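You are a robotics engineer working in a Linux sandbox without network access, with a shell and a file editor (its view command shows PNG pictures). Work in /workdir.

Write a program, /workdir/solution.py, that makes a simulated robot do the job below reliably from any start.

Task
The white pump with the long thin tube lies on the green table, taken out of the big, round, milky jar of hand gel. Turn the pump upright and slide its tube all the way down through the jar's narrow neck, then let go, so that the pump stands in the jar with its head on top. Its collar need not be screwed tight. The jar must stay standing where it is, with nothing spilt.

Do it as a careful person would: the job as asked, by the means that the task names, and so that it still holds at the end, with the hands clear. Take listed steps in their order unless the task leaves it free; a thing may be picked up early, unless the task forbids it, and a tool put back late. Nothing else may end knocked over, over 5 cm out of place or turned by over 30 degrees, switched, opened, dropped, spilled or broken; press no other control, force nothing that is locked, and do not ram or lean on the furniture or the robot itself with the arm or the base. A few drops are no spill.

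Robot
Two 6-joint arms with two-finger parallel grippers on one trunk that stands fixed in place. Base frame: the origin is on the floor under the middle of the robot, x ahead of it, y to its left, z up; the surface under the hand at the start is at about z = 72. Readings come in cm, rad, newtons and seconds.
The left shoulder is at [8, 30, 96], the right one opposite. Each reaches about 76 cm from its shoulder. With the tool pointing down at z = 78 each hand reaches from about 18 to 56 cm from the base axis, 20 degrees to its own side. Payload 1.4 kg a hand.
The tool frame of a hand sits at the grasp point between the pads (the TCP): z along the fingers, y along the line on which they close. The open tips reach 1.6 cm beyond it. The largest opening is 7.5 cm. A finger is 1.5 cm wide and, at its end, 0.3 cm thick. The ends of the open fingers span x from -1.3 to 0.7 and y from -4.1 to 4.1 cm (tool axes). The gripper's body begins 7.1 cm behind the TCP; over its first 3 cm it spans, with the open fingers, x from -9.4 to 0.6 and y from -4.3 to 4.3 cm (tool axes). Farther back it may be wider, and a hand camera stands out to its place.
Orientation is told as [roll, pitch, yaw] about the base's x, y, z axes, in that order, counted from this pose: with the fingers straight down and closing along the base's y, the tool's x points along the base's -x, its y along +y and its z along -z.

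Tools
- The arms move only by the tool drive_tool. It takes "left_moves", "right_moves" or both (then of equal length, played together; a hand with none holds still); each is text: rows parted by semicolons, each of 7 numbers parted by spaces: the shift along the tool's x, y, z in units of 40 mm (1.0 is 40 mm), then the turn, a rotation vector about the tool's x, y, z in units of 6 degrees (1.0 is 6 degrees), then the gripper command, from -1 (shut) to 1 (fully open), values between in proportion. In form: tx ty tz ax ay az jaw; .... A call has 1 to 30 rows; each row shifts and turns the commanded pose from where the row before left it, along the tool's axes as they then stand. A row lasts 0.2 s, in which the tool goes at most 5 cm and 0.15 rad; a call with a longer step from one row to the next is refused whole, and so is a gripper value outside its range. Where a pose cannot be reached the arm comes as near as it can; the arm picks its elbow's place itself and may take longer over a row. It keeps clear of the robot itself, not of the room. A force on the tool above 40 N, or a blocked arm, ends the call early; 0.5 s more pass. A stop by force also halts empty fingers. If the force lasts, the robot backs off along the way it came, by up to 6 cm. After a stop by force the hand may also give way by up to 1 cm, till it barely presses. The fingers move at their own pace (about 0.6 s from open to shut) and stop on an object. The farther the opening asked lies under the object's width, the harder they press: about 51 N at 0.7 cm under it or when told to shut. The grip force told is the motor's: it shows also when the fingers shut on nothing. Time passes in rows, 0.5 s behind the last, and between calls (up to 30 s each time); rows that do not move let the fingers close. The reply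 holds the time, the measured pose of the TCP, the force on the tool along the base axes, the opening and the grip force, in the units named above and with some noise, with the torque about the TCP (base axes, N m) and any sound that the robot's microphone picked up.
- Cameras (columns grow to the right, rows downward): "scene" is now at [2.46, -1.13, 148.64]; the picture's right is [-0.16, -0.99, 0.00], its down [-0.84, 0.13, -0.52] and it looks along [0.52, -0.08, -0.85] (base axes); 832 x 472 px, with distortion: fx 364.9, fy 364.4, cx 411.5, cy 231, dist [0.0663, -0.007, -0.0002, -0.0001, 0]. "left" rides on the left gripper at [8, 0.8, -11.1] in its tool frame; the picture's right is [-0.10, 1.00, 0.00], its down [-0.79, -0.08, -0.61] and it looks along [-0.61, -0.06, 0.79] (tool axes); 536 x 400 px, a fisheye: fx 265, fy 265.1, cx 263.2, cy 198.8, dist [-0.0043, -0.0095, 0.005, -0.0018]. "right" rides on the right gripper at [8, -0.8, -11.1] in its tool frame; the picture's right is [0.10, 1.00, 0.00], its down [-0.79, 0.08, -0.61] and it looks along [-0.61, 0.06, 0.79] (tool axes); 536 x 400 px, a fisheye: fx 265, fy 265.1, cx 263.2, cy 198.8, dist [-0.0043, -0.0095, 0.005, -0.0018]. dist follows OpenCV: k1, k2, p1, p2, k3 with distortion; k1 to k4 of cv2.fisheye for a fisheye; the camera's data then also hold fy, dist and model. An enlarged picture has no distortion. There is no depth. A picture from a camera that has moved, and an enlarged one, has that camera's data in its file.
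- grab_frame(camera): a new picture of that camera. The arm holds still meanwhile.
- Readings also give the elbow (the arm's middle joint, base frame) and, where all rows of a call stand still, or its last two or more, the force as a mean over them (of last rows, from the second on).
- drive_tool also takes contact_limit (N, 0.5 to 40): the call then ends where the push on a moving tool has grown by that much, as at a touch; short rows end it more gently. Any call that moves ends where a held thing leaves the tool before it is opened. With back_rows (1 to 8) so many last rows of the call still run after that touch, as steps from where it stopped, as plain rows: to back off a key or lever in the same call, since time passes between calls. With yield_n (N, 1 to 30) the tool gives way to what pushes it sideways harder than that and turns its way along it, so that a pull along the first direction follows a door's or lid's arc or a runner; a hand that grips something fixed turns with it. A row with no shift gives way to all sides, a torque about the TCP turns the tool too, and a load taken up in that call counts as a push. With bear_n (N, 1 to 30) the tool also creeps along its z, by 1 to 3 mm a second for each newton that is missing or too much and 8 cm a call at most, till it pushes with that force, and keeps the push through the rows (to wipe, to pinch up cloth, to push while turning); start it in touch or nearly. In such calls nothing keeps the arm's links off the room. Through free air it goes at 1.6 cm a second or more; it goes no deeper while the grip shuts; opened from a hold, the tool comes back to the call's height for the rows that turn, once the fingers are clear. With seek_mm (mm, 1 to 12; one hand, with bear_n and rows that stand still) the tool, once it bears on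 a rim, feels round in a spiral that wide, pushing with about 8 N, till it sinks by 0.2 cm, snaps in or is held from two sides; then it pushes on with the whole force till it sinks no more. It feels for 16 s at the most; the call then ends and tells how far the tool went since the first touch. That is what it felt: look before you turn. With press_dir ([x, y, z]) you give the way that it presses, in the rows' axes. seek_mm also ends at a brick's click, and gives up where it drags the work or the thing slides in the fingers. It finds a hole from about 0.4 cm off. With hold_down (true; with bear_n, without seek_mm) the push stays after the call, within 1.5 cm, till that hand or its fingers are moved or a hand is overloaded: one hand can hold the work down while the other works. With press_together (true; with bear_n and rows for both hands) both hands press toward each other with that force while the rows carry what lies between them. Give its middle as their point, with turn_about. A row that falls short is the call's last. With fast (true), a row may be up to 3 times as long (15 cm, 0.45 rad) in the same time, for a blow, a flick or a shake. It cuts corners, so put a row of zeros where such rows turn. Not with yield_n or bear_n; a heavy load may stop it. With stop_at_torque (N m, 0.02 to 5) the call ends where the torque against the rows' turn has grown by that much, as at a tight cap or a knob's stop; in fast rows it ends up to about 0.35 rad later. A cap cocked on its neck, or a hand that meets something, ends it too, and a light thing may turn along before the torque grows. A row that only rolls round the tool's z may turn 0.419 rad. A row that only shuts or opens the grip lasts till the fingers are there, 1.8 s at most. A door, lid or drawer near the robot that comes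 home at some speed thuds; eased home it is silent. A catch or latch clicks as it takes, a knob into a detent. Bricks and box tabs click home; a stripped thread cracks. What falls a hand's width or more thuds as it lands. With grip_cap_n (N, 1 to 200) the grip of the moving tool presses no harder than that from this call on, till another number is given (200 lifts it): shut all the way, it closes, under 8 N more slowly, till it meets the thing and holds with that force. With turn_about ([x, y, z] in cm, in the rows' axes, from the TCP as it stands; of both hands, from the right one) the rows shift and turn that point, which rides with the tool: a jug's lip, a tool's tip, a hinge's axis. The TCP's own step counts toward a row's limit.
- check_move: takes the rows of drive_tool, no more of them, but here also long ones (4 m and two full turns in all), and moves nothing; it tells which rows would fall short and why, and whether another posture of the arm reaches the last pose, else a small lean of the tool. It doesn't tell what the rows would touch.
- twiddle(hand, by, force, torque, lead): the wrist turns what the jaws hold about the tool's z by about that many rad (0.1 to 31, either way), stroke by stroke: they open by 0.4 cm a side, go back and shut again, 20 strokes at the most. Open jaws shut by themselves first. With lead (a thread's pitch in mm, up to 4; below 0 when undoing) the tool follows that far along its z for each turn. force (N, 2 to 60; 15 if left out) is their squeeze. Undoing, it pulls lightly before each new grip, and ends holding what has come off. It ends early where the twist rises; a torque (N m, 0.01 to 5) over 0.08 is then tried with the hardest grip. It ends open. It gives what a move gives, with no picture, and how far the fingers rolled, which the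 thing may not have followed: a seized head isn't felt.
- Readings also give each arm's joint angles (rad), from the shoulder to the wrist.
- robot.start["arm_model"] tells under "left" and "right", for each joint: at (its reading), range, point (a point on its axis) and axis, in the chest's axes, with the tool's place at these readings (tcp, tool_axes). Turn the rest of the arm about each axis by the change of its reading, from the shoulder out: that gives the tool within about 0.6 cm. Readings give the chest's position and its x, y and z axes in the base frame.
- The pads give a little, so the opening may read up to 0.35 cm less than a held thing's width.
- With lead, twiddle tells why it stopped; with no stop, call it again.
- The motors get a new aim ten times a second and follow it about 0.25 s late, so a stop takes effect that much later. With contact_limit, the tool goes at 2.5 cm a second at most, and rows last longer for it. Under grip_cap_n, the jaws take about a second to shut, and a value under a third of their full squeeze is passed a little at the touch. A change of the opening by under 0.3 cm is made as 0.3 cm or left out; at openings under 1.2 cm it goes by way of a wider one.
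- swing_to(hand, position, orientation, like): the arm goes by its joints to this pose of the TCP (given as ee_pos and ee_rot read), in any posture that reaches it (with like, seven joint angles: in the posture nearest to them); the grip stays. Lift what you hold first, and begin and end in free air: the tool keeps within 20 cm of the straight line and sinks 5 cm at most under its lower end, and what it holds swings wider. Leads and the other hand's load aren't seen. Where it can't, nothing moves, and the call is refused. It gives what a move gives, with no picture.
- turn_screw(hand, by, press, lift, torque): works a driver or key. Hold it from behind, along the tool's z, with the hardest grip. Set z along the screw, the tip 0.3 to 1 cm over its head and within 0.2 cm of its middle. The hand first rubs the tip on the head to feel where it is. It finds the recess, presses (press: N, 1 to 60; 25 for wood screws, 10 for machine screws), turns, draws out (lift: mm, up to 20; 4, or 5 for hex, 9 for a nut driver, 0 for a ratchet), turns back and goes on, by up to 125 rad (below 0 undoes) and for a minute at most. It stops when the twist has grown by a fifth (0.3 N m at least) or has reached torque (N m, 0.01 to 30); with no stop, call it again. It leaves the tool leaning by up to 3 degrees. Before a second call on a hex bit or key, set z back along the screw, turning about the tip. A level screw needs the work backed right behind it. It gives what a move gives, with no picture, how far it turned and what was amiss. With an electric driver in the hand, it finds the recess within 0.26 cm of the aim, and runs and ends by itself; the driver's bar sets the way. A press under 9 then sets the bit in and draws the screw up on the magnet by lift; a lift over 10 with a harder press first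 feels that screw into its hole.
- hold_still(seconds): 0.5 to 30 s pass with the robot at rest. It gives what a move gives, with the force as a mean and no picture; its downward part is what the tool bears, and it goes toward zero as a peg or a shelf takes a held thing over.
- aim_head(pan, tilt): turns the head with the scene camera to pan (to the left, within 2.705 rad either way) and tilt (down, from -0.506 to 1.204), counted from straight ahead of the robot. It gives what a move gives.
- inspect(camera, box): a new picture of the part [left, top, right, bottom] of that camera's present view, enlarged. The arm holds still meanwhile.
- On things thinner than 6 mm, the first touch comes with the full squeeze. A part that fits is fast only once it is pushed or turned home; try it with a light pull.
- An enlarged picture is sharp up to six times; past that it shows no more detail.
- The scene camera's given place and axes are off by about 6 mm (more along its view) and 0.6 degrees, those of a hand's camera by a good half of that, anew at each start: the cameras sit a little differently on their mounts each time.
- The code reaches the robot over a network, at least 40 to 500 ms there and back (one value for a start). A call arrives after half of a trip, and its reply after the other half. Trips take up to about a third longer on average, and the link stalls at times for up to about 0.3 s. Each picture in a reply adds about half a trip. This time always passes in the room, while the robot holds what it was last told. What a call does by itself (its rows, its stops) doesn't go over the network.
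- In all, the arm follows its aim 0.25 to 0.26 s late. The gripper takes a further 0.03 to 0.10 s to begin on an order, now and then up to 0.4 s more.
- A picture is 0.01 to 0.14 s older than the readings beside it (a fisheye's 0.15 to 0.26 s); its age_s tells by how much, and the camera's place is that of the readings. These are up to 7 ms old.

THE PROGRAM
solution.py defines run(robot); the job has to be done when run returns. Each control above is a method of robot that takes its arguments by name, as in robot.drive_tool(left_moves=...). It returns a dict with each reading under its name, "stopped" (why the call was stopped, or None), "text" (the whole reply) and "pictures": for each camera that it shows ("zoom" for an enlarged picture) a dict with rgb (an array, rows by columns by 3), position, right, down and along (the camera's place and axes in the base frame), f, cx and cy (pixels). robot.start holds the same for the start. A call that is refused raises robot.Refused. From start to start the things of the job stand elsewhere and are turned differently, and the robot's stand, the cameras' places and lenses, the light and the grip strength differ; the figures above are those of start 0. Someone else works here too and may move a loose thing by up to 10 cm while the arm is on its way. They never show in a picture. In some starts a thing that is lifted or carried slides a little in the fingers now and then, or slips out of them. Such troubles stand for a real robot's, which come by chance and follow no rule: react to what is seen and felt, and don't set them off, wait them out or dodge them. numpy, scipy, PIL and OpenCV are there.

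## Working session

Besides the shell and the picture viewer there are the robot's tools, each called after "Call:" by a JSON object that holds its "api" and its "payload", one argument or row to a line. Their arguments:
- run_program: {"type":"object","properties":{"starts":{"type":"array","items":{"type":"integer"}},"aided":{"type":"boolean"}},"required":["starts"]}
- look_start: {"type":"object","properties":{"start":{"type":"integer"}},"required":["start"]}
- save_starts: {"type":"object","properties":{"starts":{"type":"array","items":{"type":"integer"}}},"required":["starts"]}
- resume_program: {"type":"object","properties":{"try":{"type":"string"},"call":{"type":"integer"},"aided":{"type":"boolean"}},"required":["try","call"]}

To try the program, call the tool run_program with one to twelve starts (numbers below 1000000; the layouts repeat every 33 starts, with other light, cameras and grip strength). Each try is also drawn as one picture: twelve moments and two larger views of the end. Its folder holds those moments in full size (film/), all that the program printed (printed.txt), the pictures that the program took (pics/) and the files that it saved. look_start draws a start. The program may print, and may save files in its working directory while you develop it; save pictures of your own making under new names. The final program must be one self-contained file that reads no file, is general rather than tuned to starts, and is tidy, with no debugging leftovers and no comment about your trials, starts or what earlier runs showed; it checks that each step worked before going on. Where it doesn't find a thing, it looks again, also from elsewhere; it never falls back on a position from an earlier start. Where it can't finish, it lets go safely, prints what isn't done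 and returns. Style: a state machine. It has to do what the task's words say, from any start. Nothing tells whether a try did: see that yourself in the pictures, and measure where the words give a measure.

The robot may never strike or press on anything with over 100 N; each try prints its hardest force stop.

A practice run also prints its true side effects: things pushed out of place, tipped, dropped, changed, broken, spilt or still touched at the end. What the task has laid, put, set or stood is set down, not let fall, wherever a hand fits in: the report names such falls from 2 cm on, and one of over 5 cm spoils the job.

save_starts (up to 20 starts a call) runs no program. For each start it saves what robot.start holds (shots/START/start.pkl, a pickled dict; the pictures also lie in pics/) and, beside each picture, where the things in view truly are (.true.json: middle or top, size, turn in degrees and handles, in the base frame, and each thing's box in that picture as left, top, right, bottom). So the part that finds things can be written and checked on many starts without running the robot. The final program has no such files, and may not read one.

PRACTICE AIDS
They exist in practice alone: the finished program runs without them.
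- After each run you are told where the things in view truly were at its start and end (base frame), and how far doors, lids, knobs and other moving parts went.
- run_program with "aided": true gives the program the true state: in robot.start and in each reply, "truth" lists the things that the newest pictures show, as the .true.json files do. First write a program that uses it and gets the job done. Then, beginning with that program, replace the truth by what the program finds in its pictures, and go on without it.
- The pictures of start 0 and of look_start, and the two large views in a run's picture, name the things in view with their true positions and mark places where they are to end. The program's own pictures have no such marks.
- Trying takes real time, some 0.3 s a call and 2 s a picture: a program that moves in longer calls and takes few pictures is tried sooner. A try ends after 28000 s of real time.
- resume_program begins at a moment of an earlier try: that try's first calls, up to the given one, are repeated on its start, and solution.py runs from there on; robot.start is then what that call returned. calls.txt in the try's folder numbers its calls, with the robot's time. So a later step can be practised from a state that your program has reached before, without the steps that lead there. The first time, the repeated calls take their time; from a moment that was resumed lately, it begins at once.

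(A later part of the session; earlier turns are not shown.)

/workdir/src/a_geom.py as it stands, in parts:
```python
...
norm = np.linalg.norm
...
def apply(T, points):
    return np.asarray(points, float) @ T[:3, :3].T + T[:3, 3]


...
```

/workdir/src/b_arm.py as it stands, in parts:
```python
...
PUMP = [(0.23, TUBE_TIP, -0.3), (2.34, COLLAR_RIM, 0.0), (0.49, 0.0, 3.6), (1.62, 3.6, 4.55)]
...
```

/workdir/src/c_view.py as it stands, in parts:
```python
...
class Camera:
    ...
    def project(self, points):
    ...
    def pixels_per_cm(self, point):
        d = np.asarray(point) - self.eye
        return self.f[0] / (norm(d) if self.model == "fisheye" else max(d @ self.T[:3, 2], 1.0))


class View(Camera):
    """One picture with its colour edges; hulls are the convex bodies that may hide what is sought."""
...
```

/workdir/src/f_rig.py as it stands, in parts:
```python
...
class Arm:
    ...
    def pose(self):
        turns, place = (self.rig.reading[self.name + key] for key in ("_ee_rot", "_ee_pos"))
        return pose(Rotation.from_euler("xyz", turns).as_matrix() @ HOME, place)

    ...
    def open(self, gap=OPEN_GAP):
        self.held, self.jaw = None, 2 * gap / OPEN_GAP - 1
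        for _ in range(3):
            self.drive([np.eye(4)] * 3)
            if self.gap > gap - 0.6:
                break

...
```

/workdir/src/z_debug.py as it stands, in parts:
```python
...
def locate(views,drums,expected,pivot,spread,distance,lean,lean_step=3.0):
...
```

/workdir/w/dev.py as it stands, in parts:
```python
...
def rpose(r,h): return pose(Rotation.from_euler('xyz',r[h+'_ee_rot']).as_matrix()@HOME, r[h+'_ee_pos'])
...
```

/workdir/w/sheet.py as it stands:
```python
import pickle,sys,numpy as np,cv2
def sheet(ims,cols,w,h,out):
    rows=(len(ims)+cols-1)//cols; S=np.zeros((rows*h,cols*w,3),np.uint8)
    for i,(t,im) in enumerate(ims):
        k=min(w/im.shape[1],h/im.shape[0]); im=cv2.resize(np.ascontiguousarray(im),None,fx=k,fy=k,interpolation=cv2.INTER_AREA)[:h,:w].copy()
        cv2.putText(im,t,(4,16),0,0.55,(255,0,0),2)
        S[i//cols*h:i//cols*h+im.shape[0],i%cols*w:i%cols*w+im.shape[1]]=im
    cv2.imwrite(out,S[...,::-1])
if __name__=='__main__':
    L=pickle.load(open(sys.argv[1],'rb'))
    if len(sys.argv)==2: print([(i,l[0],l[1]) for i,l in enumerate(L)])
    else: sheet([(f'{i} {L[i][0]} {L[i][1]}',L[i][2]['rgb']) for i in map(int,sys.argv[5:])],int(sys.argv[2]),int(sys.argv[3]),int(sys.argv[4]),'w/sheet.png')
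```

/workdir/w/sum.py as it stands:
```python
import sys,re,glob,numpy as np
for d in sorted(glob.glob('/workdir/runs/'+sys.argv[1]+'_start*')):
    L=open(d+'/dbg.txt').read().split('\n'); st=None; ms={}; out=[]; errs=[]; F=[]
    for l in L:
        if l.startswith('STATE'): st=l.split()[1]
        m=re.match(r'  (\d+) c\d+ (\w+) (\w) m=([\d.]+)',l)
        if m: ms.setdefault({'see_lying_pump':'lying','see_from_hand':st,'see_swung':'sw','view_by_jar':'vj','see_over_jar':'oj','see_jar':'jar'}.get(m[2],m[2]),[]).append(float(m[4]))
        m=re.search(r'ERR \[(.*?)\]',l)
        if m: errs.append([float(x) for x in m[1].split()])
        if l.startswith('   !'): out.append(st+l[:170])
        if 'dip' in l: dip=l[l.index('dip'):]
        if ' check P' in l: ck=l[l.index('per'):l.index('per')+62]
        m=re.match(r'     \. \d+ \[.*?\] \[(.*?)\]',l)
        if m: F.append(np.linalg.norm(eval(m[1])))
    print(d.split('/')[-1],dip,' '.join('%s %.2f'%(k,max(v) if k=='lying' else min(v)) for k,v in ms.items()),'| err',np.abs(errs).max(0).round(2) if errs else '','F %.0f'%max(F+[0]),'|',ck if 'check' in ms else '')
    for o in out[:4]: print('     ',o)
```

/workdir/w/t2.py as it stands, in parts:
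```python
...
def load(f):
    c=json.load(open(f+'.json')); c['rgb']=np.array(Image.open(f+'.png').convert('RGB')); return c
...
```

```bash
cd /workdir; python3 w/sum.py 018; cut -c1-220 runs/018_start8/dbg.txt | sed -n 1,90p
```

```text
018_start10 dip 5 az 47 jar 0.61 lying 0.76 pick 0.65 sw 0.00 take 0.53 vj 0.52 oj 0.52 check 0.63 | err [0.25 0.11 0.1 ] F 12 | per [0.59 0.65] head 0.56 rel [-0.07  0.04 20.7 ] [-0.01 -0.  
      seat   ! 83 right 131.3 stopped in row 1 (right hand): the force on the tool passed its limit at 40 N (the readings are from after the stop); the commanded pose is now the me
018_start15 dip 0 az 53 jar 0.66 lying 0.79 pick 0.68 sw 0.34 take 0.59 vj 0.59 oj 0.60 check 0.69 | err [0.35 0.22 0.27] F 15 | per [0.7  0.63] head 0.55 rel [ 0.16 -0.04 20.59] [ 0.01 -0.01
018_start18 dip 20 az 20 jar 0.74 lying 0.76 pick 0.67 sw 0.11 take 0.63 vj 0.64 oj 0.53 check 0.69 | err [0.28 0.12 0.13] F 14 | per [0.77 0.55] head 0.56 rel [ 0.09 -0.01 20.65] [ 0.01 -0.01
018_start19 dip 30 az 67 jar 0.73 lying 0.72 | err  F 0 | 
018_start20 dip 0 az 36 jar 0.72 lying 0.81 pick 0.70 sw 0.55 take 0.57 vj 0.53 oj 0.58 check 0.69 | err [0.3  0.08 0.18] F 18 | per [0.69 0.66] head 0.62 rel [-0.09 -0.02 20.66] [ 0.01 -0.  
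018_start29 dip 30 az 64 jar 0.73 lying 0.78 pick 0.69 sw 0.12 take 0.51 vj 0.64 oj 0.54 check 0.74 | err [0.33 0.15 0.28] F 12 | per [0.77 0.68] head 0.64 rel [ 0.07 -0.02 20.62] [ 0.01 -0.  
018_start30 dip 0 az 39 jar 0.67 lying 0.78 pick 0.68 sw 0.64 take 0.57 vj 0.47 oj 0.50 check 0.61 | err [0.15 0.15 1.53] F 14 | per [0.68 0.48] head 0.54 rel [ 0.11 -0.03 20.47] [ 0.02 -0.  
018_start8 dip 30 az 50 jar 0.73 lying 0.80 pick 0.46 sw 0.59 take 0.61 vj 0.61 oj 0.33 | err [0.11 0.21 0.71] F 14 | 
      withdraw   ! 94 right 135.8 stopped in row 6 (right hand): the arm was blocked; the commanded pose is now the measured one ['stopped in row 6 (right hand): the arm was blocked; t
      recover   ! 95 right 138.9 stopped in row 9 (right hand): the arm was blocked; the commanded pose is now the measured one ['stopped in row 9 (right hand): the arm was blocked; t
      recover   ! 96 right 142.0 stopped in row 9 (right hand): the arm was blocked; the commanded pose is now the measured one ['stopped in row 9 (right hand): the arm was blocked; t
      recover   ! 97 right 145.1 stopped in row 9 (right hand): the arm was blocked; the commanded pose is now the measured one ['stopped in row 9 (right hand): the arm was blocked; t
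STATE survey t 0.0 call 0 gaps 7.51 7.51
  0 c7 see_jar J m=0.73 d=[-0.19 -0.09  0.29] 0.7deg 0.6s
  1 c8 see_lying_pump P m=0.80 d=[-0.25 -0.22 -0.25] 3.4deg 0.5s
  2 c8 see_lying_pump P m=0.61 d=[-0.47 -0.16  0.26] 6.4deg 0.3s
  jar [55.47 -9.22] true [56.1 -8.6 72. ] pump (array([75.44, 15.37, 74.1 ]), array([ 0.84,  0.51, -0.16])) dip 30 az 50
STATE pick t 10.3 call 8 gaps 7.51 7.51
  3 c11 see_from_hand P m=0.53 d=[ 0.46  1.49 -2.34] 2.3deg err [ 0.12  0.41 -2.5 ] 2.1 0.6s
  4 c14 see_from_hand P m=0.46 d=[0.16 0.24 0.69] 0.8deg err [ 0.28  0.65 -1.81] 2.9 0.3s
STATE offer t 31.5 call 18 gaps 0.43 7.51
STATE take t 43.3 call 22 gaps 0.43 7.51
  5 c23 see_swung P m=0.59 d=[-2.77 -0.18  1.82] 3.4deg err [-0.94 -0.24  0.73] 0.8 1.0s
  6 c27 see_from_hand P m=0.61 d=[0.25 0.09 0.09] 2.4deg err [-0.69 -0.11  0.85] 2.2 0.4s
  7 c30 see_from_hand P m=0.70 d=[0.36 0.11 0.04] 2.0deg err [-0.33 -0.    0.89] 0.4 0.5s
  8 c36 see_swung P m=0.65 d=[0.13 0.16 0.13] 1.1deg err [-0.2   0.18  0.97] 1.1 1.2s
  held [-0.72  0.16  0.13] [-0.86 -0.01 -0.52] planned [-0.52  0.    0.  ] [-0.87  0.   -0.5 ]
STATE hover t 59.6 call 36 gaps 4.43 4.56
  9 c39 view_by_jar J m=0.63 d=[-1.6   1.04 -0.68] 4.2deg 0.6s
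STATE aim t 69.6 call 41 gaps 7.51 4.56
  10 c42 view_by_jar J m=0.76 d=[-0.    0.05 -0.  ] 0.0deg 0.2s
  11 c43 view_by_jar J m=0.61 d=[ 0.06 -0.19 -0.08] 0.2deg 0.2s
  12 c43 see_over_jar P m=0.63 d=[-0.85 -0.87 -1.33] 3.2deg per [0.58 0.64] head 0.32 rel [-0.83 -0.93 40.6 ] [0.04 0.05] ERR [ 0.09  0.04 -0.68] [0.01 0.  ] 1.4s
  13 c46 view_by_jar J m=0.76 d=[ 0.01 -0.01  0.  ] 0.0deg 0.3s
  14 c47 view_by_jar J m=0.62 d=[ 0.04 -0.08 -0.06] 0.2deg 0.2s
  15 c47 see_over_jar P m=0.66 d=[ 0.01 -0.06 -0.03] 0.1deg per [0.6  0.66] head 0.29 rel [ 0.21 -0.19 40.19] [0.01 0.  ] ERR [ 0.01  0.11 -0.71] [0.01 0.  ] 0.9s
STATE lower t 74.7 call 47 gaps 7.51 4.56
  16 c50 view_by_jar J m=0.77 d=[-0.02 -0.01  0.01] 0.0deg 0.3s
  17 c51 view_by_jar J m=0.64 d=[ 0.02 -0.06 -0.05] 0.1deg 0.2s
  18 c51 see_over_jar P m=0.66 d=[-0.03 -0.1   0.21] 0.2deg per [0.6  0.66] head 0.26 rel [ 0.01 -0.11 36.39] [-0.01 -0.  ] ERR [ 0.06  0.06 -0.5 ] [0.   0.01] 0.8s
  19 c54 view_by_jar J m=0.76 d=[ 0.01 -0.01 -0.01] 0.0deg 0.3s
  20 c55 view_by_jar J m=0.65 d=[ 0.07 -0.01 -0.02] 0.1deg 0.2s
  21 c55 see_over_jar P m=0.59 d=[ 0.12 -0.24  0.19] 0.9deg per [0.54 0.58] head 0.27 rel [-0.09 -0.27 29.78] [ 0.01 -0.01] ERR [ 0.11 -0.1  -0.32] [ 0.01 -0.01] 0.6s
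  22 c58 view_by_jar J m=0.77 d=[ 0.01 -0.02 -0.01] 0.1deg 0.2s
  23 c59 view_by_jar J m=0.63 d=[ 0.01 -0.01  0.  ] 0.1deg 0.2s
  24 c59 see_over_jar P m=0.46 d=[-0.04  0.02  0.24] 1.5deg per [0.38 0.48] head 0.25 rel [-0.08 -0.01 24.24] [-0.01  0.02] ERR [-0.    0.05 -0.06] [-0.    0.01] 0.6s
STATE seat t 89.5 call 59 gaps 7.51 4.56
     . 60 [56.51, -7.73, 94.99] [-2.8, -2.5, -1.0] 4.56
  25 c61 view_by_jar J m=0.76 d=[ 0.01 -0.01 -0.04] 0.0deg 0.2s
  26 c62 view_by_jar J m=0.62 d=[ 0.02 -0.   -0.  ] 0.1deg 0.2s
  27 c62 see_over_jar P m=0.51 d=[ 0.01 -0.06 -0.08] 0.5deg per [0.48 0.48] head 0.28 rel [ 0.46  0.68 22.9 ] [0.14 0.17] ERR [-0.01  0.   -0.07] [-0.    0.01] 0.6s
     . 63 [56.75, -7.72, 94.71] [-9.7, -3.0, 1.6] 4.56
     . 64 [56.73, -7.7, 94.53] [-1.1, -1.0, 0.1] 4.56
     . 65 [56.82, -7.65, 94.45] [-0.2, -0.7, 0.7] 4.56
     . 66 [56.6, -7.66, 93.45] [-1.2, -0.9, 0.3] 4.56
     . 67 [56.67, -7.64, 93.38] [1.8, -0.3, 0.8] 4.56
     . 68 [56.84, -7.75, 93.34] [4.4, 0.9, 2.6] 4.56
     . 69 [56.76, -7.98, 93.36] [6.1, 2.7, -0.1] 4.56
     . 70 [56.39, -8.31, 93.46] [10.7, 3.7, 0.8] 4.56
     . 71 [56.27, -8.4, 93.37] [6.1, 2.7, 0.4] 4.56
     . 72 [56.19, -8.57, 93.38] [12.1, 5.0, -0.4] 4.56
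     . 73 [56.09, -8.67, 93.31] [10.7, 3.9, 0.6] 4.56
     . 74 [55.85, -8.84, 93.33] [10.0, 3.8, 0.0] 4.56
     . 75 [55.71, -8.94, 93.29] [13.0, 3.9, 0.4] 4.56
     . 76 [55.62, -8.68, 93.22] [-1.0, 0.4, 1.2] 4.56
     . 77 [55.85, -8.56, 93.02] [-5.9, -0.3, 0.9] 4.56
     . 78 [55.84, -8.43, 92.63] [0.7, -1.6, 3.2] 4.56
     . 79 [55.79, -8.46, 92.7] [-3.5, -1.4, -0.3] 4.56
  28 c80 view_by_jar J m=0.69 d=[-0.19 -0.03 -0.04] 0.1deg 0.2s
  29 c81 view_by_jar J m=0.64 d=[-0.2  -0.09 -0.02] 0.1deg 0.2s
  30 c81 see_over_jar P m=0.38 d=[0.26 0.05 0.15] 0.3deg per [0.24 0.42] head 0.26 rel [ 0.03  0.03 20.55] [0.   0.01] ERR [ 0.03  0.03 -0.05] [0.   0.01] 1.1s
  31 c82 see_swung P m=0.64 d=[0.09 0.19 0.12] 0.4deg err [0.16 0.78 0.8 ] 3.3 1.3s
  32 c83 view_by_jar J m=0.69 d=[ 0.01  0.01 -0.02] 0.1deg 0.2s
  33 c84 view_by_jar J m=0.64 d=[-0.02  0.01 -0.  ] 0.0deg 0.2s
  34 c84 see_over_jar P m=0.37 d=[ 0.18 -0.16  0.03] 0.4deg per [0.22 0.41] head 0.24 rel [ 0.04  0.01 20.54] [0.   0.01] ERR [ 0.04  0.01 -0.06] [0.   0.01] 1.4s
  35 c85 see_swung P m=0.66 d=[0.02 0.03 0.01] 0.0deg err [0.17 0.81 0.8 ] 3.3 1.3s
     . 86 [55.48, -8.91, 92.8] [-2.5, 0.1, -2.1] 4.56
  36 c87 view_by_jar J m=0.69 d=[-0.39 -0.39 -0.1 ] 0.1deg 0.3s
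  37 c88 view_by_jar J m=0.62 d=[-0.45 -0.38 -0.02] 0.1deg 0.3s
  38 c88 see_over_jar P m=0.34 d=[ 0.45  0.38 -0.01] 2.1deg per [0.19 0.4 ] head 0.24 rel [ 0.03  0.12 20.65] [-0.    0.04] ERR [0.03 0.12 0.05] [-0.    0.04] 0.5s
  39 c89 see_swung P m=0.63 d=[-0.03 -0.04  0.03] 3.4deg err [0.26 0.75 0.89] 3.6 1.2s
  40 c90 view_by_jar J m=0.70 d=[ 0.04 -0.02 -0.1 ] 0.1deg 0.3s
  41 c91 view_by_jar J m=0.62 d=[-0.01  0.01  0.01] 0.1deg 0.2s
  42 c91 see_over_jar P m=0.33 d=[ 0.4   0.5  -0.14] 4.2deg per [0.17 0.39] head 0.19 rel [-0.06  0.21 20.54] [ 0.04 -0.06] ERR [-0.06  0.21 -0.06] [ 0.04 -0.06] 1.7s
  43 c92 see_swung P m=0.62 d=[ 0.01  0.01 -0.01] 0.2deg err [0.27 0.76 0.88] 3.8 1.3s
STATE withdraw t 121.8 call 92 gaps 7.51 4.56
   ! 94 right 135.8 stopped in row 6 (right hand): the arm was blocked; the commanded pose is now the measured one ['stopped in row 6 (right hand): the arm was blocked; the commanded pose is now the measured one'] [52.11
STATE recover t 135.8 call 94 gaps 7.51 4.56
   ! 95 right 138.9 stopped in row 9 (right hand): the arm was blocked; the commanded pose is now the measured one ['stopped in row 9 (right hand): the arm was blocked; the commanded pose is now the measured one'] [47.59
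STATE recover t 138.9 call 95 gaps 7.51 4.56
   ! 96 right 142.0 stopped in row 9 (right hand): the arm was blocked; the commanded pose is now the measured one ['stopped in row 9 (right hand): the arm was blocked; the commanded pose is now the measured one'] [42.48
STATE recover t 142.0 call 96 gaps 7.51 4.56
   ! 97 right 145.1 stopped in row 9 (right hand): the arm was blocked; the commanded pose is now the measured one ['stopped in row 9 (right hand): the arm was blocked; the commanded pose is now the measured one'] [36.42
STATE recover t 145.1 call 97 gaps 7.51 4.56
   ! 98 right 148.0 stopped in row 8 (right hand): the arm was blocked; the commanded pose is now the measured one ['stopped in row 8 (right hand): the arm was blocked; the commanded pose is now the measured one'] [29.04
STATE recover t 148.0 call 98 gaps 7.51 4.54
   ! 99 right 151.1 stopped in row 9 (right hand): the arm was blocked; the commanded pose is now the measured one ['stopped in row 9 (right hand): the arm was blocked; the commanded pose is now the measured one'] [23.24
STATE recover t 151.1 call 99 gaps 7.51 4.54
   ! 103 left 157.5 None ['left hand out of reach, approached as far as the arm can: row 3 (row 3: joint 4 at its end (1 is at the shoulder); short by 1.6 cm and 0.0 rad)'] [35.42, 23.74, 115.87] gap 7.51
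STATE survey t 157.5 call 103 gaps 7.51 4.54
   ! 106 right 164.5 stopped in row 9 (right hand): the arm was blocked; the commanded pose is now the measured one ['stopped in row 9 (right hand): the arm was blocked; the commanded pose is now the measured one'] [36.5
  jar [55.47 -9.22] true [55.5 -9.  72. ] pump None dip 30 az 50
```

View /workdir/runs/018_start8/film.png

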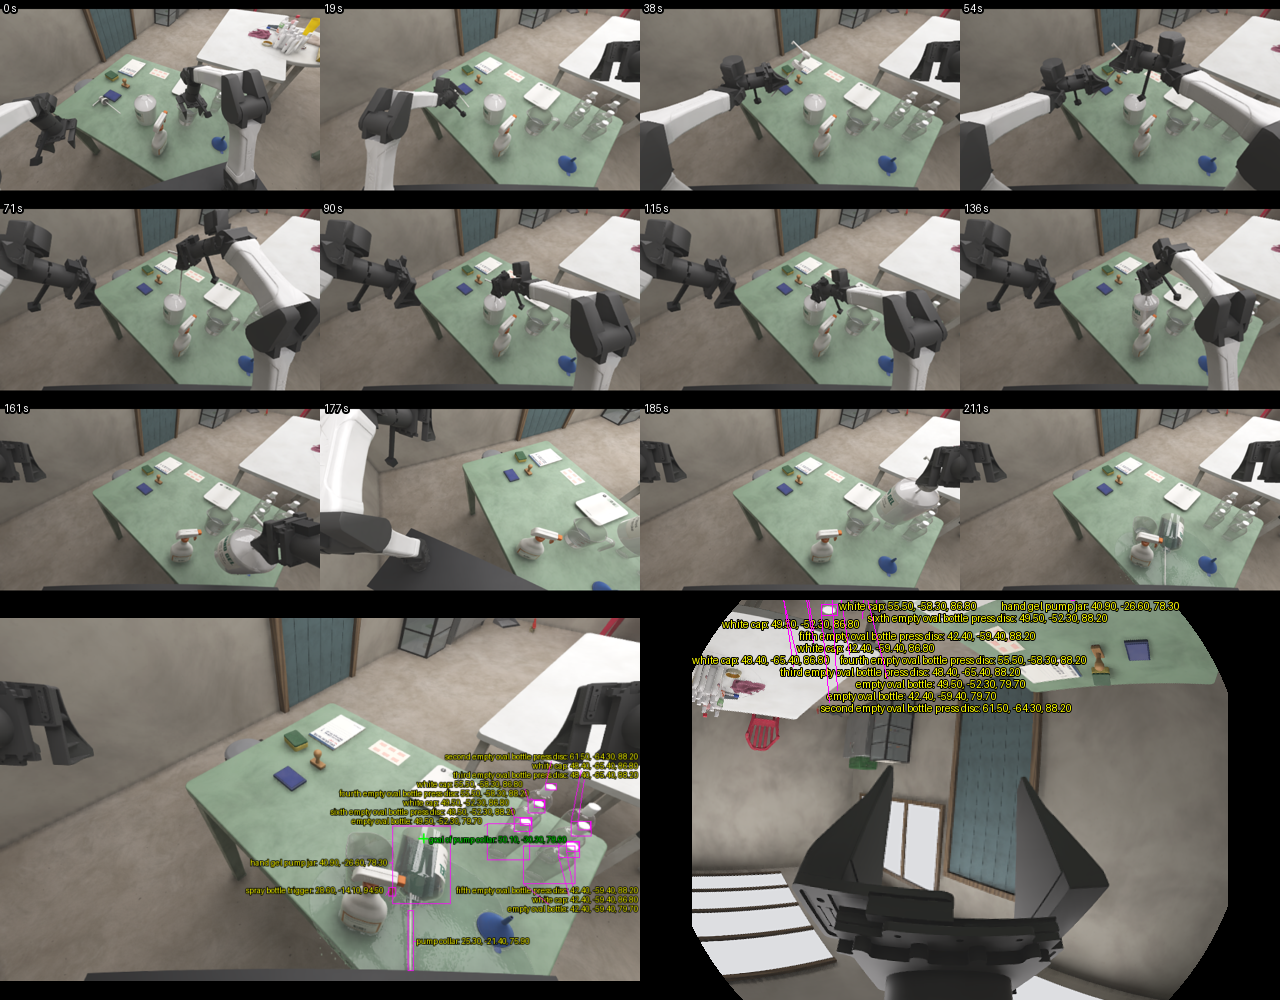

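```bash
cd /workdir && cat w/crop.py | head -20; python3 w/crop.py 018_start8 24 27 30; cut -c1-200 runs/018_start30/dbg.txt | grep -v view_by_jar | grep -v '^     \.'
```

```text
# usage: crop.py run idx... -> w/out.png: neck close-ups with found overlay
exec(open('/workdir/w/dev.py').read())
run=sys.argv[1]; L=pickle.load(open(f'/workdir/runs/{run}/log.pkl','rb'))
ims=[]
for a in sys.argv[2:]:
    e=L[int(a)]
    for d in e['views']:
        v=View(d,d['hulls']); c=e['jar'][:3,3]+19.6*UP; uv=v.project(c); h=6*v.pixels_per_cm(c); k=250/h
        M=np.array([[k,0,250-k*uv[0]],[0,k,250-k*uv[1]]])
        im=cv2.warpAffine(v.rgb.astype(np.uint8),M,(500,500),flags=cv2.INTER_CUBIC)
        if '-n' not in run:
            for u,w in outline(v,e['drums'],e['T'])[1]@M[:,:2].T+M[:,2]: cv2.circle(im,(int(u),int(w)),1,(255,0,0),-1)
            side=np.cross(UP,unit((c-v.eye)*[1,1,0]))
            for z in (16,17,18,19,19.6):
                for r in (-4,-3,3,4):
                    u,w=M@np.r_[v.project(e['jar'][:3,3]+z*UP+r*side),1]; cv2.circle(im,(int(u),int(w)),1,(0,0,255),-1)
        ims.append((f"{a} {e['who']} {e['m']:.2f}",im))
sheet(ims,min(len(ims),3),500,500,'/workdir/w/out.png')
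STATE survey t 0.0 call 0 gaps 7.5 7.5
  0 c7 see_jar J m=0.67 d=[ 0.16 -0.1  -0.21] 1.1deg 0.3s
  1 c8 see_lying_pump P m=0.78 d=[ 0.68  0.29 -0.64] 1.3deg 0.8s
  2 c8 see_lying_pump P m=0.61 d=[0.35 0.31 0.01] 6.2deg 0.3s
  jar [ 69.95 -18.96] true [ 69.9 -19.9  72. ] pump (array([72.41, 13.34, 73.71]), array([ 0.89,  0.43, -0.16])) dip 0 az 39
STATE pick t 10.8 call 8 gaps 7.5 7.5
  3 c11 see_from_hand P m=0.68 d=[ 2.98 -0.64  0.04] 3.1deg err [ 3.58 -0.25 -0.5 ] 3.0 0.7s
  4 c13 see_from_hand P m=0.68 d=[-0.47  0.51  0.29] 0.1deg err [ 3.11  0.25 -0.2 ] 3.1 0.2s
STATE offer t 30.2 call 16 gaps 0.46 7.5
STATE take t 43.7 call 20 gaps 0.46 7.5
  5 c21 see_swung P m=0.69 d=[-0.13  1.9  -4.21] 4.4deg err [ 0.93 -0.54 -1.33] 1.6 1.1s
  6 c25 see_from_hand P m=0.63 d=[0.22 0.17 0.29] 1.0deg err [ 1.13 -0.34 -1.01] 0.9 0.4s
  7 c29 see_from_hand P m=0.57 d=[ 0.27 -0.08  0.26] 1.2deg err [ 1.4  -0.42 -0.75] 1.0 0.4s
  8 c34 see_swung P m=0.64 d=[-0.08 -0.18 -0.13] 1.9deg err [ 1.35 -0.49 -0.78] 1.3 1.1s
  held [-0.57 -0.23  0.23] [-1.    0.01  0.03] planned [-0.6  0.   0.3] [-1.  0. -0.]
STATE hover t 60.9 call 34 gaps 4.45 4.58
STATE aim t 72.6 call 39 gaps 7.5 4.58
  12 c41 see_over_jar P m=0.58 d=[-1.27  1.41 -0.68] 1.9deg per [0.47 0.66] head 0.35 rel [-1.26  1.22 41.27] [-0.03  0.01] ERR [-0.05  0.05 -1.53] [-0.01  0.  ] 1.3s
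  15 c45 see_over_jar P m=0.59 d=[ 0.12 -0.06  0.2 ] 0.5deg per [0.51 0.63] head 0.37 rel [ 0.14  0.05 40.88] [ 0.01 -0.01] ERR [-0.04  0.12 -1.12] [-0.  0.] 0.8s
STATE lower t 77.4 call 45 gaps 7.5 4.58
  18 c49 see_over_jar P m=0.62 d=[-0.08  0.03  0.28] 0.7deg per [0.57 0.63] head 0.45 rel [-0.05  0.05 36.25] [-0.01  0.01] ERR [-0.15  0.15 -0.85] [-0.01  0.01] 0.7s
  21 c52 see_over_jar P m=0.57 d=[ 0.19 -0.01  0.61] 1.2deg per [0.58 0.52] head 0.44 rel [ 0.28 -0.06 30.19] [ 0.02 -0.01] ERR [ 0.11  0.12 -0.21] [0.01 0.  ] 0.5s
  24 c55 see_over_jar P m=0.55 d=[-0.01 -0.08  0.21] 0.2deg per [0.64 0.43] head 0.53 rel [ 0.03 -0.12 24.23] [0.01 0.  ] ERR [ 0.03  0.08 -0.07] [0.01 0.  ] 1.0s
STATE seat t 90.6 call 55 gaps 7.5 4.58
  27 c58 see_over_jar P m=0.57 d=[-0.03  0.02 -0.52] 0.9deg per [0.53 0.56] head 0.53 rel [ 0.85 -0.06 22.49] [ 0.22 -0.03] ERR [ 0.04  0.05 -0.4 ] [ 0.02 -0.01] 1.0s
  30 c77 see_over_jar P m=0.50 d=[ 0.21 -0.1   0.61] 1.0deg per [0.56 0.41] head 0.52 rel [ 0.    0.01 20.54] [0.01 0.  ] ERR [ 0.    0.01 -0.06] [0.01 0.  ] 0.6s
STATE release t 113.8 call 77 gaps 7.5 4.58
STATE check t 125.9 call 81 gaps 7.5 7.48
  33 c83 check P m=0.61 d=[ 0.11 -0.03 -0.13] 0.9deg per [0.68 0.48] head 0.54 rel [ 0.11 -0.03 20.47] [ 0.02 -0.  ] ERR [ 0.11 -0.03 -0.13] [ 0.02 -0.  ] 2.7s
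```

View /workdir/w/out.png

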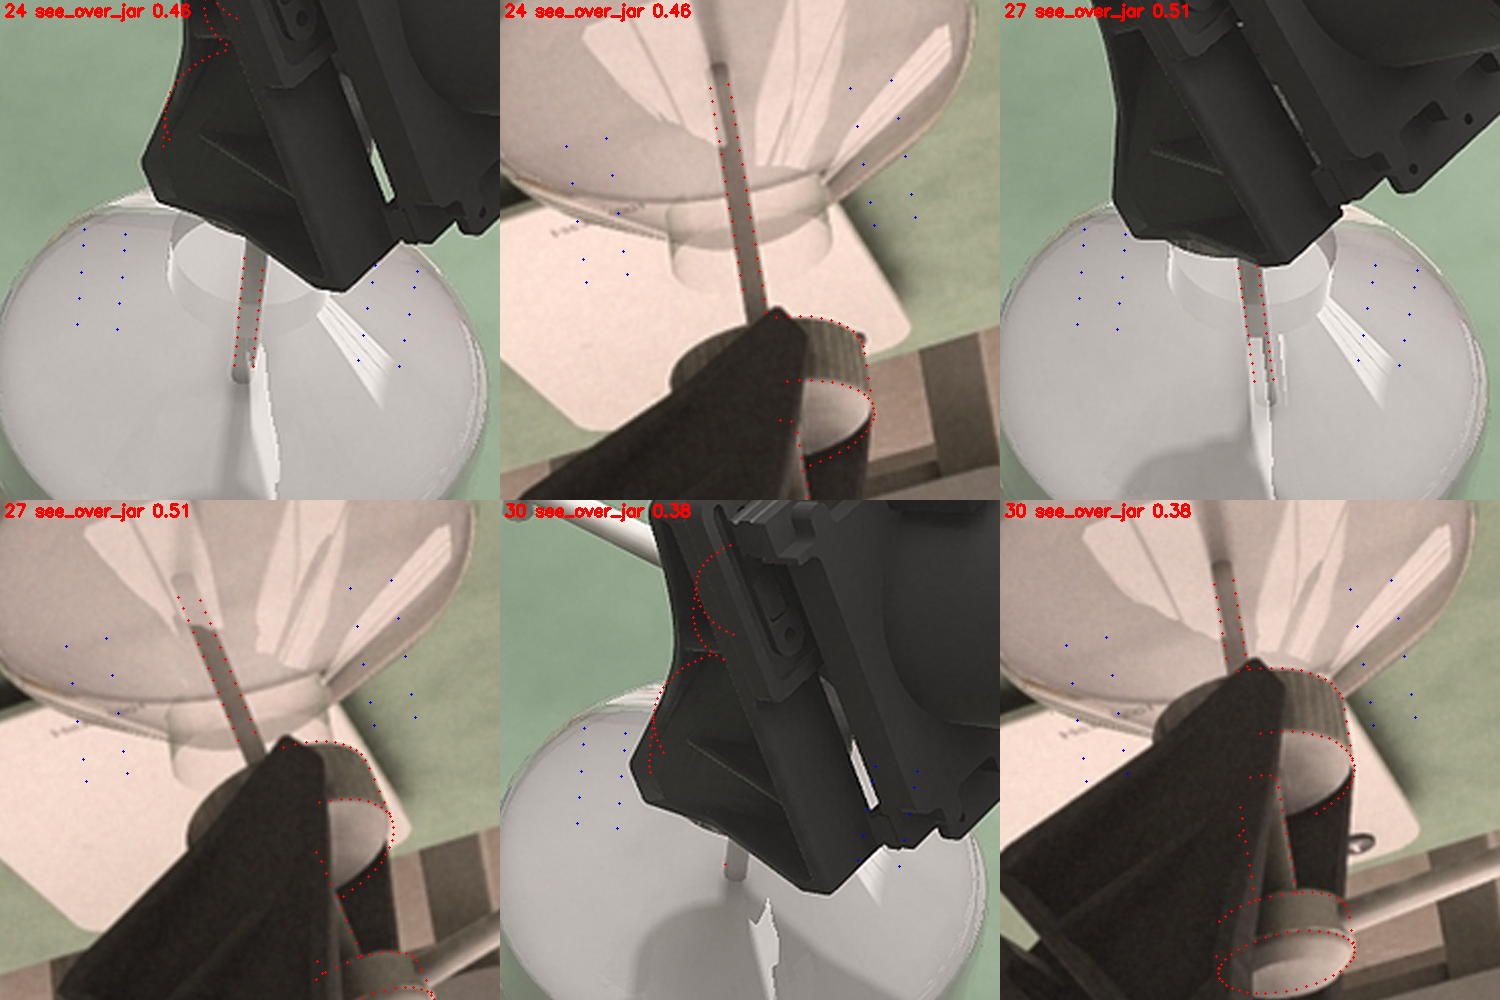

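```bash
cd /workdir && cat >> w/dev.py <<'E'
def hand_from_hull(H,Rread):
    n=H[:,:3]; ax=[]; off=[]
    for k in range(3):
        i=np.argmax(n@Rread[:,k]); ax.append(n[i]); off.append(-H[i,3]-(1.0,5.0,-7.1)[k])
    R=np.array(ax).T
    return pose(R,R@np.array(off))
E
cat > w/t13.py <<'E'
exec(open('/workdir/w/dev.py').read())
ims=[]
for run,i in (('018_start8',30),('018_start30',30),('016_start31',30)):
    L=pickle.load(open(f'/workdir/runs/{run}/log.pkl','rb')); e=L[i]; gap=e['reading']['right_finger_gap']
    for d in e['views']:
        v=View(d,d['hulls']); T=hand_from_hull(d['hulls'][0],rpose(e['reading'],'right')[:3,:3])
        c=apply(T,[-3,0,-3]); uv=v.project(c); h=9*v.pixels_per_cm(c); k=250/h
        M=np.array([[k,0,250-k*uv[0]],[0,k,250-k*uv[1]]])
        im=cv2.warpAffine((255*(v.rgb/255)**.6).astype(np.uint8),M,(500,500),flags=cv2.INTER_CUBIC)
        for col,(xt,xb,yb) in (((255,0,0),(-.9,-8,2.2)),((0,255,0),(-1.3,-9.4,2.2))):
            for s in (-1,1):
                inner=s*(gap/2+.03)
                P=[(x,inner+s*y,1.7) for x in (xt,.7) for y in (0,.4)]+[(x,inner+s*y,-7.1) for x in (xb,.8) for y in (0,yb)]
                q=v.project(apply(T,P))@M[:,:2].T+M[:,2]
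                cv2.polylines(im,[cv2.convexHull(q.astype(np.int32))],True,col,1)
        ims.append((run,im))
sheet(ims,3,500,500,'/workdir/w/out.png')
E
python3 w/t13.py
```

```text
(no output)
```

View /workdir/w/out.png

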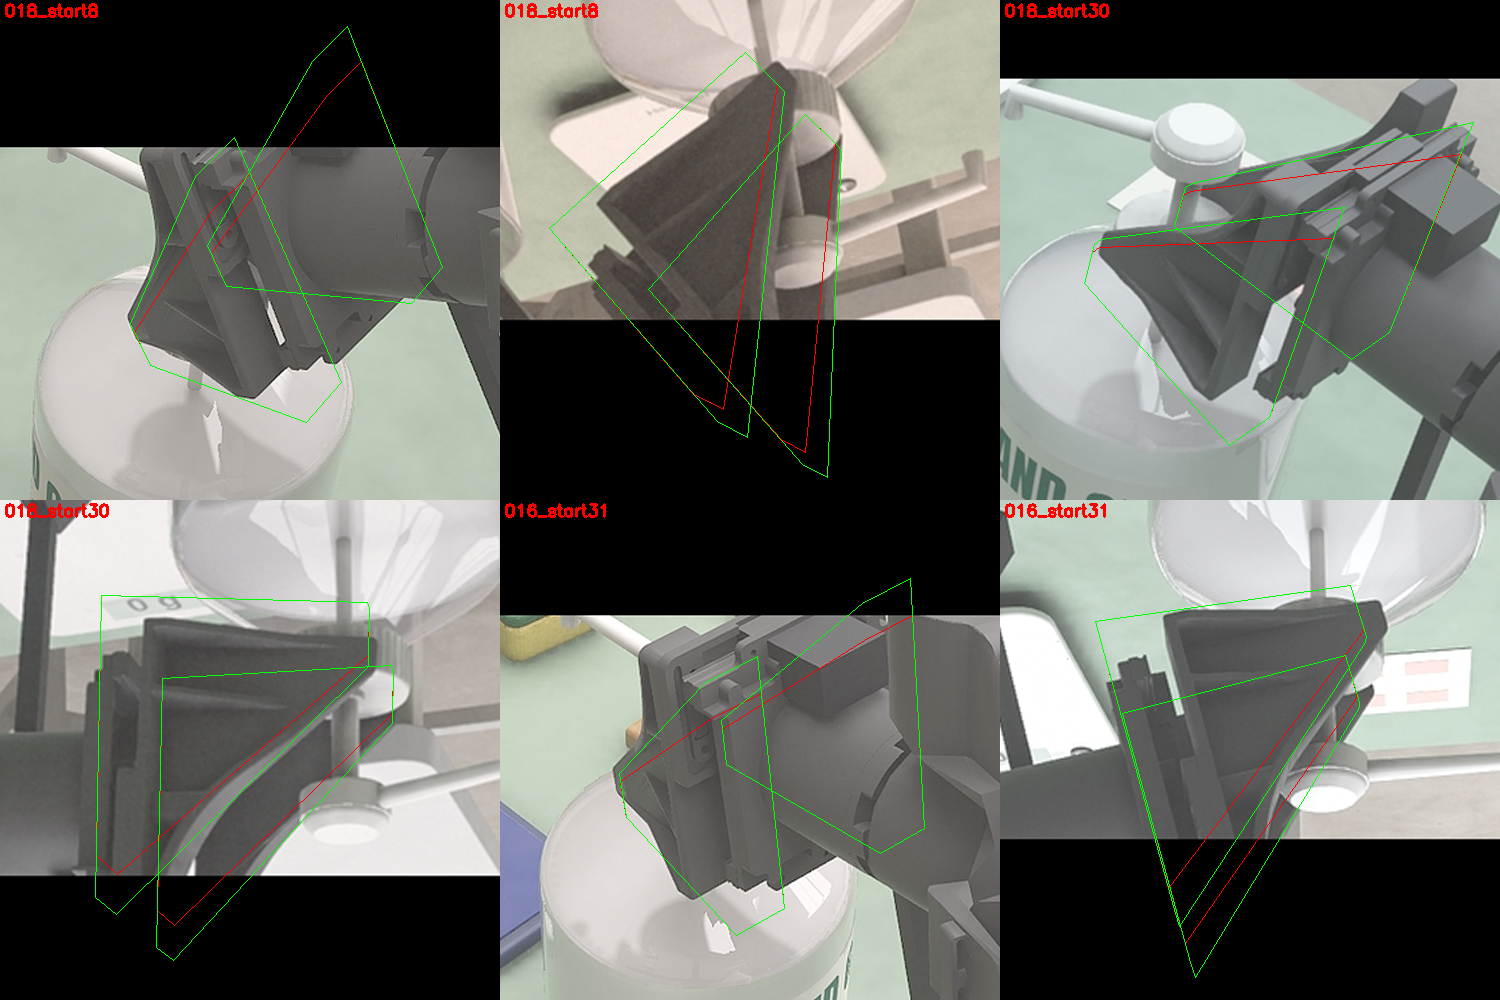

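```bash
cd /workdir && cat > w/t14.py <<'E'
exec(open('/workdir/w/dev.py').read())
def hh(T,gap,xt,zt,xb,zb,yb):
    parts = [[(x, y, z) for x in (-9.4, 1.0) for y in (-5.0, 5.0) for z in (-7.1, -10.5)],
             [(x, y, z) for x in (-7.8, -1.0) for y in (-3.4, 3.4) for z in (-10.5, -22.0)]]
    for s in (-1, 1):
        inner = s * (gap / 2 + 0.03)
        parts.append([(x, inner + s * y, zt) for x in (xt, 0.7) for y in (0, 0.4)]
                     + [(x, inner + s * y, z) for x in (xb, 0.8) for y in (0, yb) for z in (zb,-7.1)])
    return [ConvexHull(apply(T, part)).equations for part in parts]
V=[(-.9,1.7,-8,-7.0,2.2),(-1.3,1.9,-9.4,-5.5,3.0),(-1.6,2.1,-9.6,-5.0,3.2)]
for run in sorted(glob.glob('/workdir/runs/01[568]_*')):
    L=pickle.load(open(run+'/log.pkl','rb')); E=[e for e in L if e['who']=='see_over_jar'][:7]
    if not E: continue
    out=[]
    for var in V:
        ms=[];errs=[]
        for e in E[-4:]:
            vs=[]
            for d in e['views']:
                T=hand_from_hull(d['hulls'][0],rpose(e['reading'],'right')[:3,:3])
                vs.append(View(d,hh(T,e['reading']['right_finger_gap'],*var)+d['hulls'][4:]))
            ex=e['args'][0]
            T,m=locate(vs,PUMP,ex,ex[:3,3],(.2,)*3+(.03,)*3,1.5,3,3.)
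            ms.append(m); errs.append(norm(T[:3,3]-e['jar'][:3,3]-e['tp'][:3,3]+e['tj']))
        out.append('%s %s'%(np.array(ms),np.array(errs).round(1)))
    print(run[-11:],' | '.join('%-40s'%o for o in out))
E
python3 w/t14.py
```

```text
/015_start1 [0.55 0.49 0.58 0.5 ] [0.6 0.6 0.6 0.5]  | [0.62 0.57 0.6  0.5 ] [0.6 0.6 0.8 0.6]  | [0.62 0.58 0.56 0.52] [0.6 0.6 0.8 0.5] 
015_start21 [0.65 0.59 0.57 0.43] [0.6 0.7 0.4 0.2]  | [0.69 0.63 0.6  0.51] [0.6 0.7 0.4 0.3]  | [0.69 0.63 0.62 0.52] [0.6 0.7 0.4 0.3] 
015_start28 [0.68 0.62 0.61 0.53] [0.5 0.4 0.4 0.5]  | [0.7  0.65 0.59 0.51] [0.5 0.5 0.5 0.6]  | [0.72 0.64 0.57 0.48] [0.5 0.5 0.5 0.6] 
/015_start6 [0.67 0.62 0.62 0.6 ] [0.4 0.3 0.3 0.4]  | [0.7  0.69 0.66 0.62] [0.5 0.3 0.3 0.4]  | [0.71 0.66 0.65 0.6 ] [0.5 0.3 0.3 0.4] 
016_start16 [0.57 0.48 0.51 0.48] [0.2 0.3 0.3 0.3]  | [0.59 0.52 0.55 0.51] [0.2 0.2 0.3 0.4]  | [0.59 0.48 0.51 0.47] [0.2 0.2 0.3 0.6] 
016_start21 [0.67 0.61 0.48 0.55] [0.2 0.2 0.2 0.2]  | [0.72 0.65 0.53 0.61] [0.2 0.2 0.3 0.2]  | [0.72 0.65 0.54 0.61] [0.3 0.3 0.3 0.3] 
016_start22 [0.69 0.67 0.68 0.64] [0.2 0.2 0.1 0.1]  | [0.74 0.72 0.7  0.7 ] [0.2 0.2 0.1 0.1]  | [0.74 0.72 0.71 0.72] [0.2 0.2 0.1 0.1] 
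016_start31 [0.56 0.48 0.45 0.39] [0.4 1.1 0.6 0.2]  | [0.7  0.6  0.53 0.53] [0.4 0.9 0.8 0.2]  | [0.73 0.59 0.57 0.51] [0.5 0.9 0.8 0.3] 
/016_start6 [0.69 0.69 0.62 0.62] [0.2 0.1 0.2 0.2]  | [0.75 0.7  0.63 0.63] [0.2 0.2 0.2 0.2]  | [0.74 0.68 0.63 0.62] [0.2 0.2 0.2 0.3] 
018_start10 [0.65 0.56 0.62 0.52] [0.1 0.1 0.2 0.2]  | [0.73 0.62 0.64 0.57] [0.1 0.  0.2 0.2]  | [0.73 0.61 0.66 0.58] [0.1 0.1 0.2 0.2] 
018_start15 [0.61 0.62 0.61 0.6 ] [0.2 0.1 0.2 0.1]  | [0.62 0.62 0.59 0.62] [0.2 0.2 0.2 0.1]  | [0.61 0.61 0.58 0.61] [0.3 0.2 0.2 0.1] 
018_start18 [0.66 0.66 0.53 0.53] [0.2 0.2 0.2 0.1]  | [0.67 0.65 0.52 0.52] [0.2 0.1 0.2 0.1]  | [0.66 0.66 0.52 0.54] [0.2 0.1 0.2 0.1] 
018_start20 [0.61 0.58 0.6  0.59] [0.2 0.2 0.3 0.2]  | [0.67 0.63 0.64 0.63] [0.2 0.2 0.4 0.1]  | [0.66 0.61 0.65 0.64] [0.2 0.2 0.3 0.1] 
018_start29 [0.71 0.63 0.54 0.58] [0.1 0.1 0.3 0.4]  | [0.73 0.64 0.58 0.6 ] [0.1 0.2 0.3 0.4]  | [0.73 0.63 0.58 0.58] [0.1 0.2 0.2 0.4] 
018_start30 [0.57 0.55 0.57 0.5 ] [0.3 0.1 0.4 0.1]  | [0.6  0.57 0.58 0.56] [0.3 0.1 0.4 0.1]  | [0.58 0.54 0.58 0.56] [0.3 0.1 0.4 0. ] 
/018_start8 [0.59 0.47 0.52 0.38] [0.3 0.3 0.1 0.5]  | [0.72 0.63 0.57 0.59] [0.3 0.3 0.1 0.1]  | [0.73 0.64 0.6  0.63] [0.3 0.3 0.1 0.1] 
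```

```bash
cd /workdir && cut -c1-200 runs/018_start29/dbg.txt | grep -v view_by_jar | sed -n '/STATE seat/,$p' | head -50;  cut -c1-160 runs/018_start10/dbg.txt | grep -v view_by_jar | sed -n '/STATE seat/,$p' | head -30
```

```text
STATE seat t 91.9 call 57 gaps 7.49 4.6
     . 58 [52.84, -4.45, 93.98] [-7.2, -2.0, -2.1] 4.6
  35 c60 see_over_jar P m=0.54 d=[ 0.26 -0.29 -0.28] 0.1deg per [0.5  0.52] head 0.39 rel [ 0.58  0.43 22.82] [0.09 0.2 ] ERR [ 0.19 -0.04 -0.16] [0.01 0.  ] 0.6s
     . 61 [52.7, -3.97, 93.88] [0.5, -0.6, -0.1] 4.6
     . 62 [52.66, -4.0, 93.53] [6.0, 1.9, 2.1] 4.6
     . 63 [52.51, -4.02, 92.54] [4.3, 0.6, 0.5] 4.6
     . 64 [52.52, -4.04, 92.54] [-0.9, -0.8, -1.4] 4.6
     . 65 [52.61, -3.98, 92.74] [-3.5, -2.0, -2.0] 4.6
     . 66 [52.65, -4.21, 92.49] [2.1, 0.4, 1.9] 4.6
     . 67 [52.61, -4.32, 92.46] [5.9, 2.2, 0.4] 4.6
     . 68 [52.47, -4.84, 92.47] [5.3, 3.2, -0.5] 4.6
     . 69 [52.48, -4.85, 92.54] [-3.7, 0.8, -2.8] 4.6
     . 70 [52.48, -4.89, 92.53] [7.3, 3.4, 0.2] 4.6
     . 71 [52.47, -5.0, 92.47] [10.8, 5.3, -1.0] 4.6
     . 72 [52.46, -5.0, 92.36] [5.3, 3.7, -2.2] 4.6
     . 73 [52.46, -5.03, 92.32] [9.5, 4.9, -1.4] 4.6
     . 74 [52.4, -4.96, 92.2] [7.9, 2.2, -0.3] 4.6
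     . 75 [52.34, -4.82, 92.14] [2.6, 1.5, -1.3] 4.6
     . 76 [52.35, -4.83, 92.14] [3.6, 0.9, -0.9] 4.6
     . 77 [52.2, -4.89, 92.46] [1.2, 0.9, -3.5] 4.6
  38 c79 see_over_jar P m=0.58 d=[0.13 0.07 0.03] 0.7deg per [0.57 0.55] head 0.46 rel [ 0.01 -0.09 21.32] [0.03 0.01] ERR [ 0.24  0.01 -0.28] [0.02 0.01] 0.7s
     . 80 [51.36, -5.21, 93.61] [1.5, 0.5, -4.4] 4.6
  41 c82 see_over_jar P m=0.57 d=[-0.03  0.05 -0.02] 0.2deg per [0.62 0.51] head 0.44 rel [-0.8  -0.35 22.45] [0.1  0.03] ERR [ 0.21 -0.06 -0.21] [0.01 0.01] 0.6s
STATE seat t 116.5 call 82 gaps 7.49 4.6
     . 83 [51.79, -3.88, 95.88] [-6.4, -1.4, -2.6] 4.6
     . 84 [52.48, -4.11, 94.66] [-0.5, -1.5, 0.4] 4.6
  44 c86 see_over_jar P m=0.55 d=[-0.04  0.12  0.02] 0.8deg per [0.53 0.53] head 0.36 rel [ 0.27  1.02 23.49] [0.08 0.2 ] ERR [ 0.22 -0.05 -0.2 ] [0.01 0.  ] 0.7s
     . 87 [52.75, -4.2, 94.14] [1.9, -0.7, 1.8] 4.6
     . 88 [52.56, -4.25, 93.5] [0.9, 0.5, 2.9] 4.6
     . 89 [52.47, -4.27, 92.86] [2.3, 0.1, 1.8] 4.6
     . 90 [52.49, -4.3, 92.82] [-2.9, -2.0, -0.7] 4.6
     . 91 [52.66, -4.18, 92.59] [-0.8, -0.3, 1.2] 4.6
     . 92 [52.64, -4.41, 92.25] [4.6, 1.5, 1.5] 4.6
     . 93 [52.66, -4.54, 92.3] [6.5, 2.9, 1.0] 4.6
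     . 94 [52.37, -5.03, 92.11] [1.9, 2.3, -0.7] 4.6
     . 95 [52.36, -5.03, 92.15] [2.3, 2.0, -1.7] 4.6
     . 96 [52.35, -5.07, 92.07] [7.6, 4.8, -0.4] 4.6
     . 97 [52.34, -5.16, 91.88] [7.8, 4.9, 0.4] 4.6
     . 98 [52.35, -5.19, 91.8] [9.5, 6.0, -0.7] 4.6
     . 99 [52.09, -5.5, 91.74] [9.1, 4.7, -1.6] 4.6
     . 100 [52.08, -5.45, 91.69] [1.5, 0.5, 0.1] 4.6
     . 101 [52.01, -5.26, 91.61] [-4.8, -1.6, 1.6] 4.6
     . 102 [52.12, -5.08, 91.48] [-6.1, -3.3, 2.6] 4.6
     . 103 [51.94, -5.19, 91.76] [-6.5, -0.9, -2.0] 4.6
  47 c105 see_over_jar P m=0.56 d=[0.4  0.17 0.02] 1.1deg per [0.55 0.53] head 0.46 rel [ 0.09 -0.05 20.66] [0.04 0.02] ERR [ 0.17 -0.02 -0.23] [0.02 0.02] 0.8s
STATE release t 139.3 call 105 gaps 7.49 4.6
STATE check t 149.2 call 109 gaps 7.49 7.49
  50 c111 check P m=0.74 d=[ 0.07 -0.02  0.02] 0.6deg per [0.77 0.68] head 0.64 rel [ 0.07 -0.02 20.62] [ 0.01 -0.  ] ERR [ 0.07 -0.02  0.02] [ 0.01 -0.  ] 2.8s
STATE seat t 111.7 call 64 gaps 7.5 4.6
     . 65 [68.6, -8.49, 94.39] [-11.7, -2.0, -0.5] 4.6
     . 66 [68.69, -8.32, 94.8] [-6.1, -2.6, 0.8] 4.6
  44 c68 see_over_jar P m=0.62 d=[-0.1  -0.25 -0.41] 0.4deg per [0.4  0.69] head 0.53 rel [ 0.55  0.38 22.71] [0.16 0.16] ERR [-0.13 -0.1  -0.02] [-0. -0.] 0.9s
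     . 69 [68.71, -7.84, 94.89] [-6.9, -1.2, -0.1] 4.6
     . 70 [68.71, -7.89, 94.32] [-8.5, -2.1, 0.0] 4.6
     . 71 [68.97, -7.96, 94.37] [-3.6, -0.8, 0.3] 4.6
     . 72 [68.96, -7.95, 93.94] [-5.3, -0.8, 1.8] 4.6
     . 73 [68.91, -8.05, 93.42] [5.1, 1.3, 1.1] 4.6
     . 74 [68.9, -8.11, 93.34] [4.1, 2.0, 1.3] 4.6
     . 75 [68.55, -8.39, 93.46] [6.4, 2.8, 0.5] 4.6
     . 76 [68.24, -8.66, 93.58] [10.7, 2.9, -0.9] 4.6
     . 77 [68.19, -8.74, 93.5] [1.8, 1.5, -0.5] 4.6
     . 78 [68.11, -8.83, 93.4] [8.1, 3.2, -0.6] 4.6
     . 79 [67.93, -9.02, 93.32] [8.2, 3.4, -0.3] 4.6
     . 80 [67.72, -9.19, 93.3] [8.4, 3.2, 0.1] 4.6
     . 81 [67.8, -9.04, 93.08] [4.0, 1.2, 2.5] 4.6
     . 82 [67.84, -9.08, 92.7] [-3.2, 0.4, 3.6] 4.6
   ! 83 right 131.3 stopped in row 1 (right hand): the force on the tool passed its limit at 40 N (the readings are from after the stop); the commanded pose is 
     . 84 [67.86, -9.03, 92.83] [-0.5, -1.5, -0.8] 4.6
  47 c86 see_over_jar P m=0.52 d=[0.23 0.14 0.4 ] 1.2deg per [0.39 0.59] head 0.49 rel [-0.01 -0.14 20.82] [0.01 0.02] ERR [-0.15 -0.09  0.02] [-0.  0.] 0.6s
STATE release t 132.3 call 86 gaps 7.5 4.6
STATE check t 142.8 call 90 gaps 7.5 7.5
  50 c92 check P m=0.63 d=[-0.07  0.04  0.1 ] 0.6deg per [0.59 0.65] head 0.56 rel [-0.07  0.04 20.7 ] [-0.01 -0.  ] ERR [-0.07  0.04  0.1 ] [-0.01 -0.  ] 2.9s
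```

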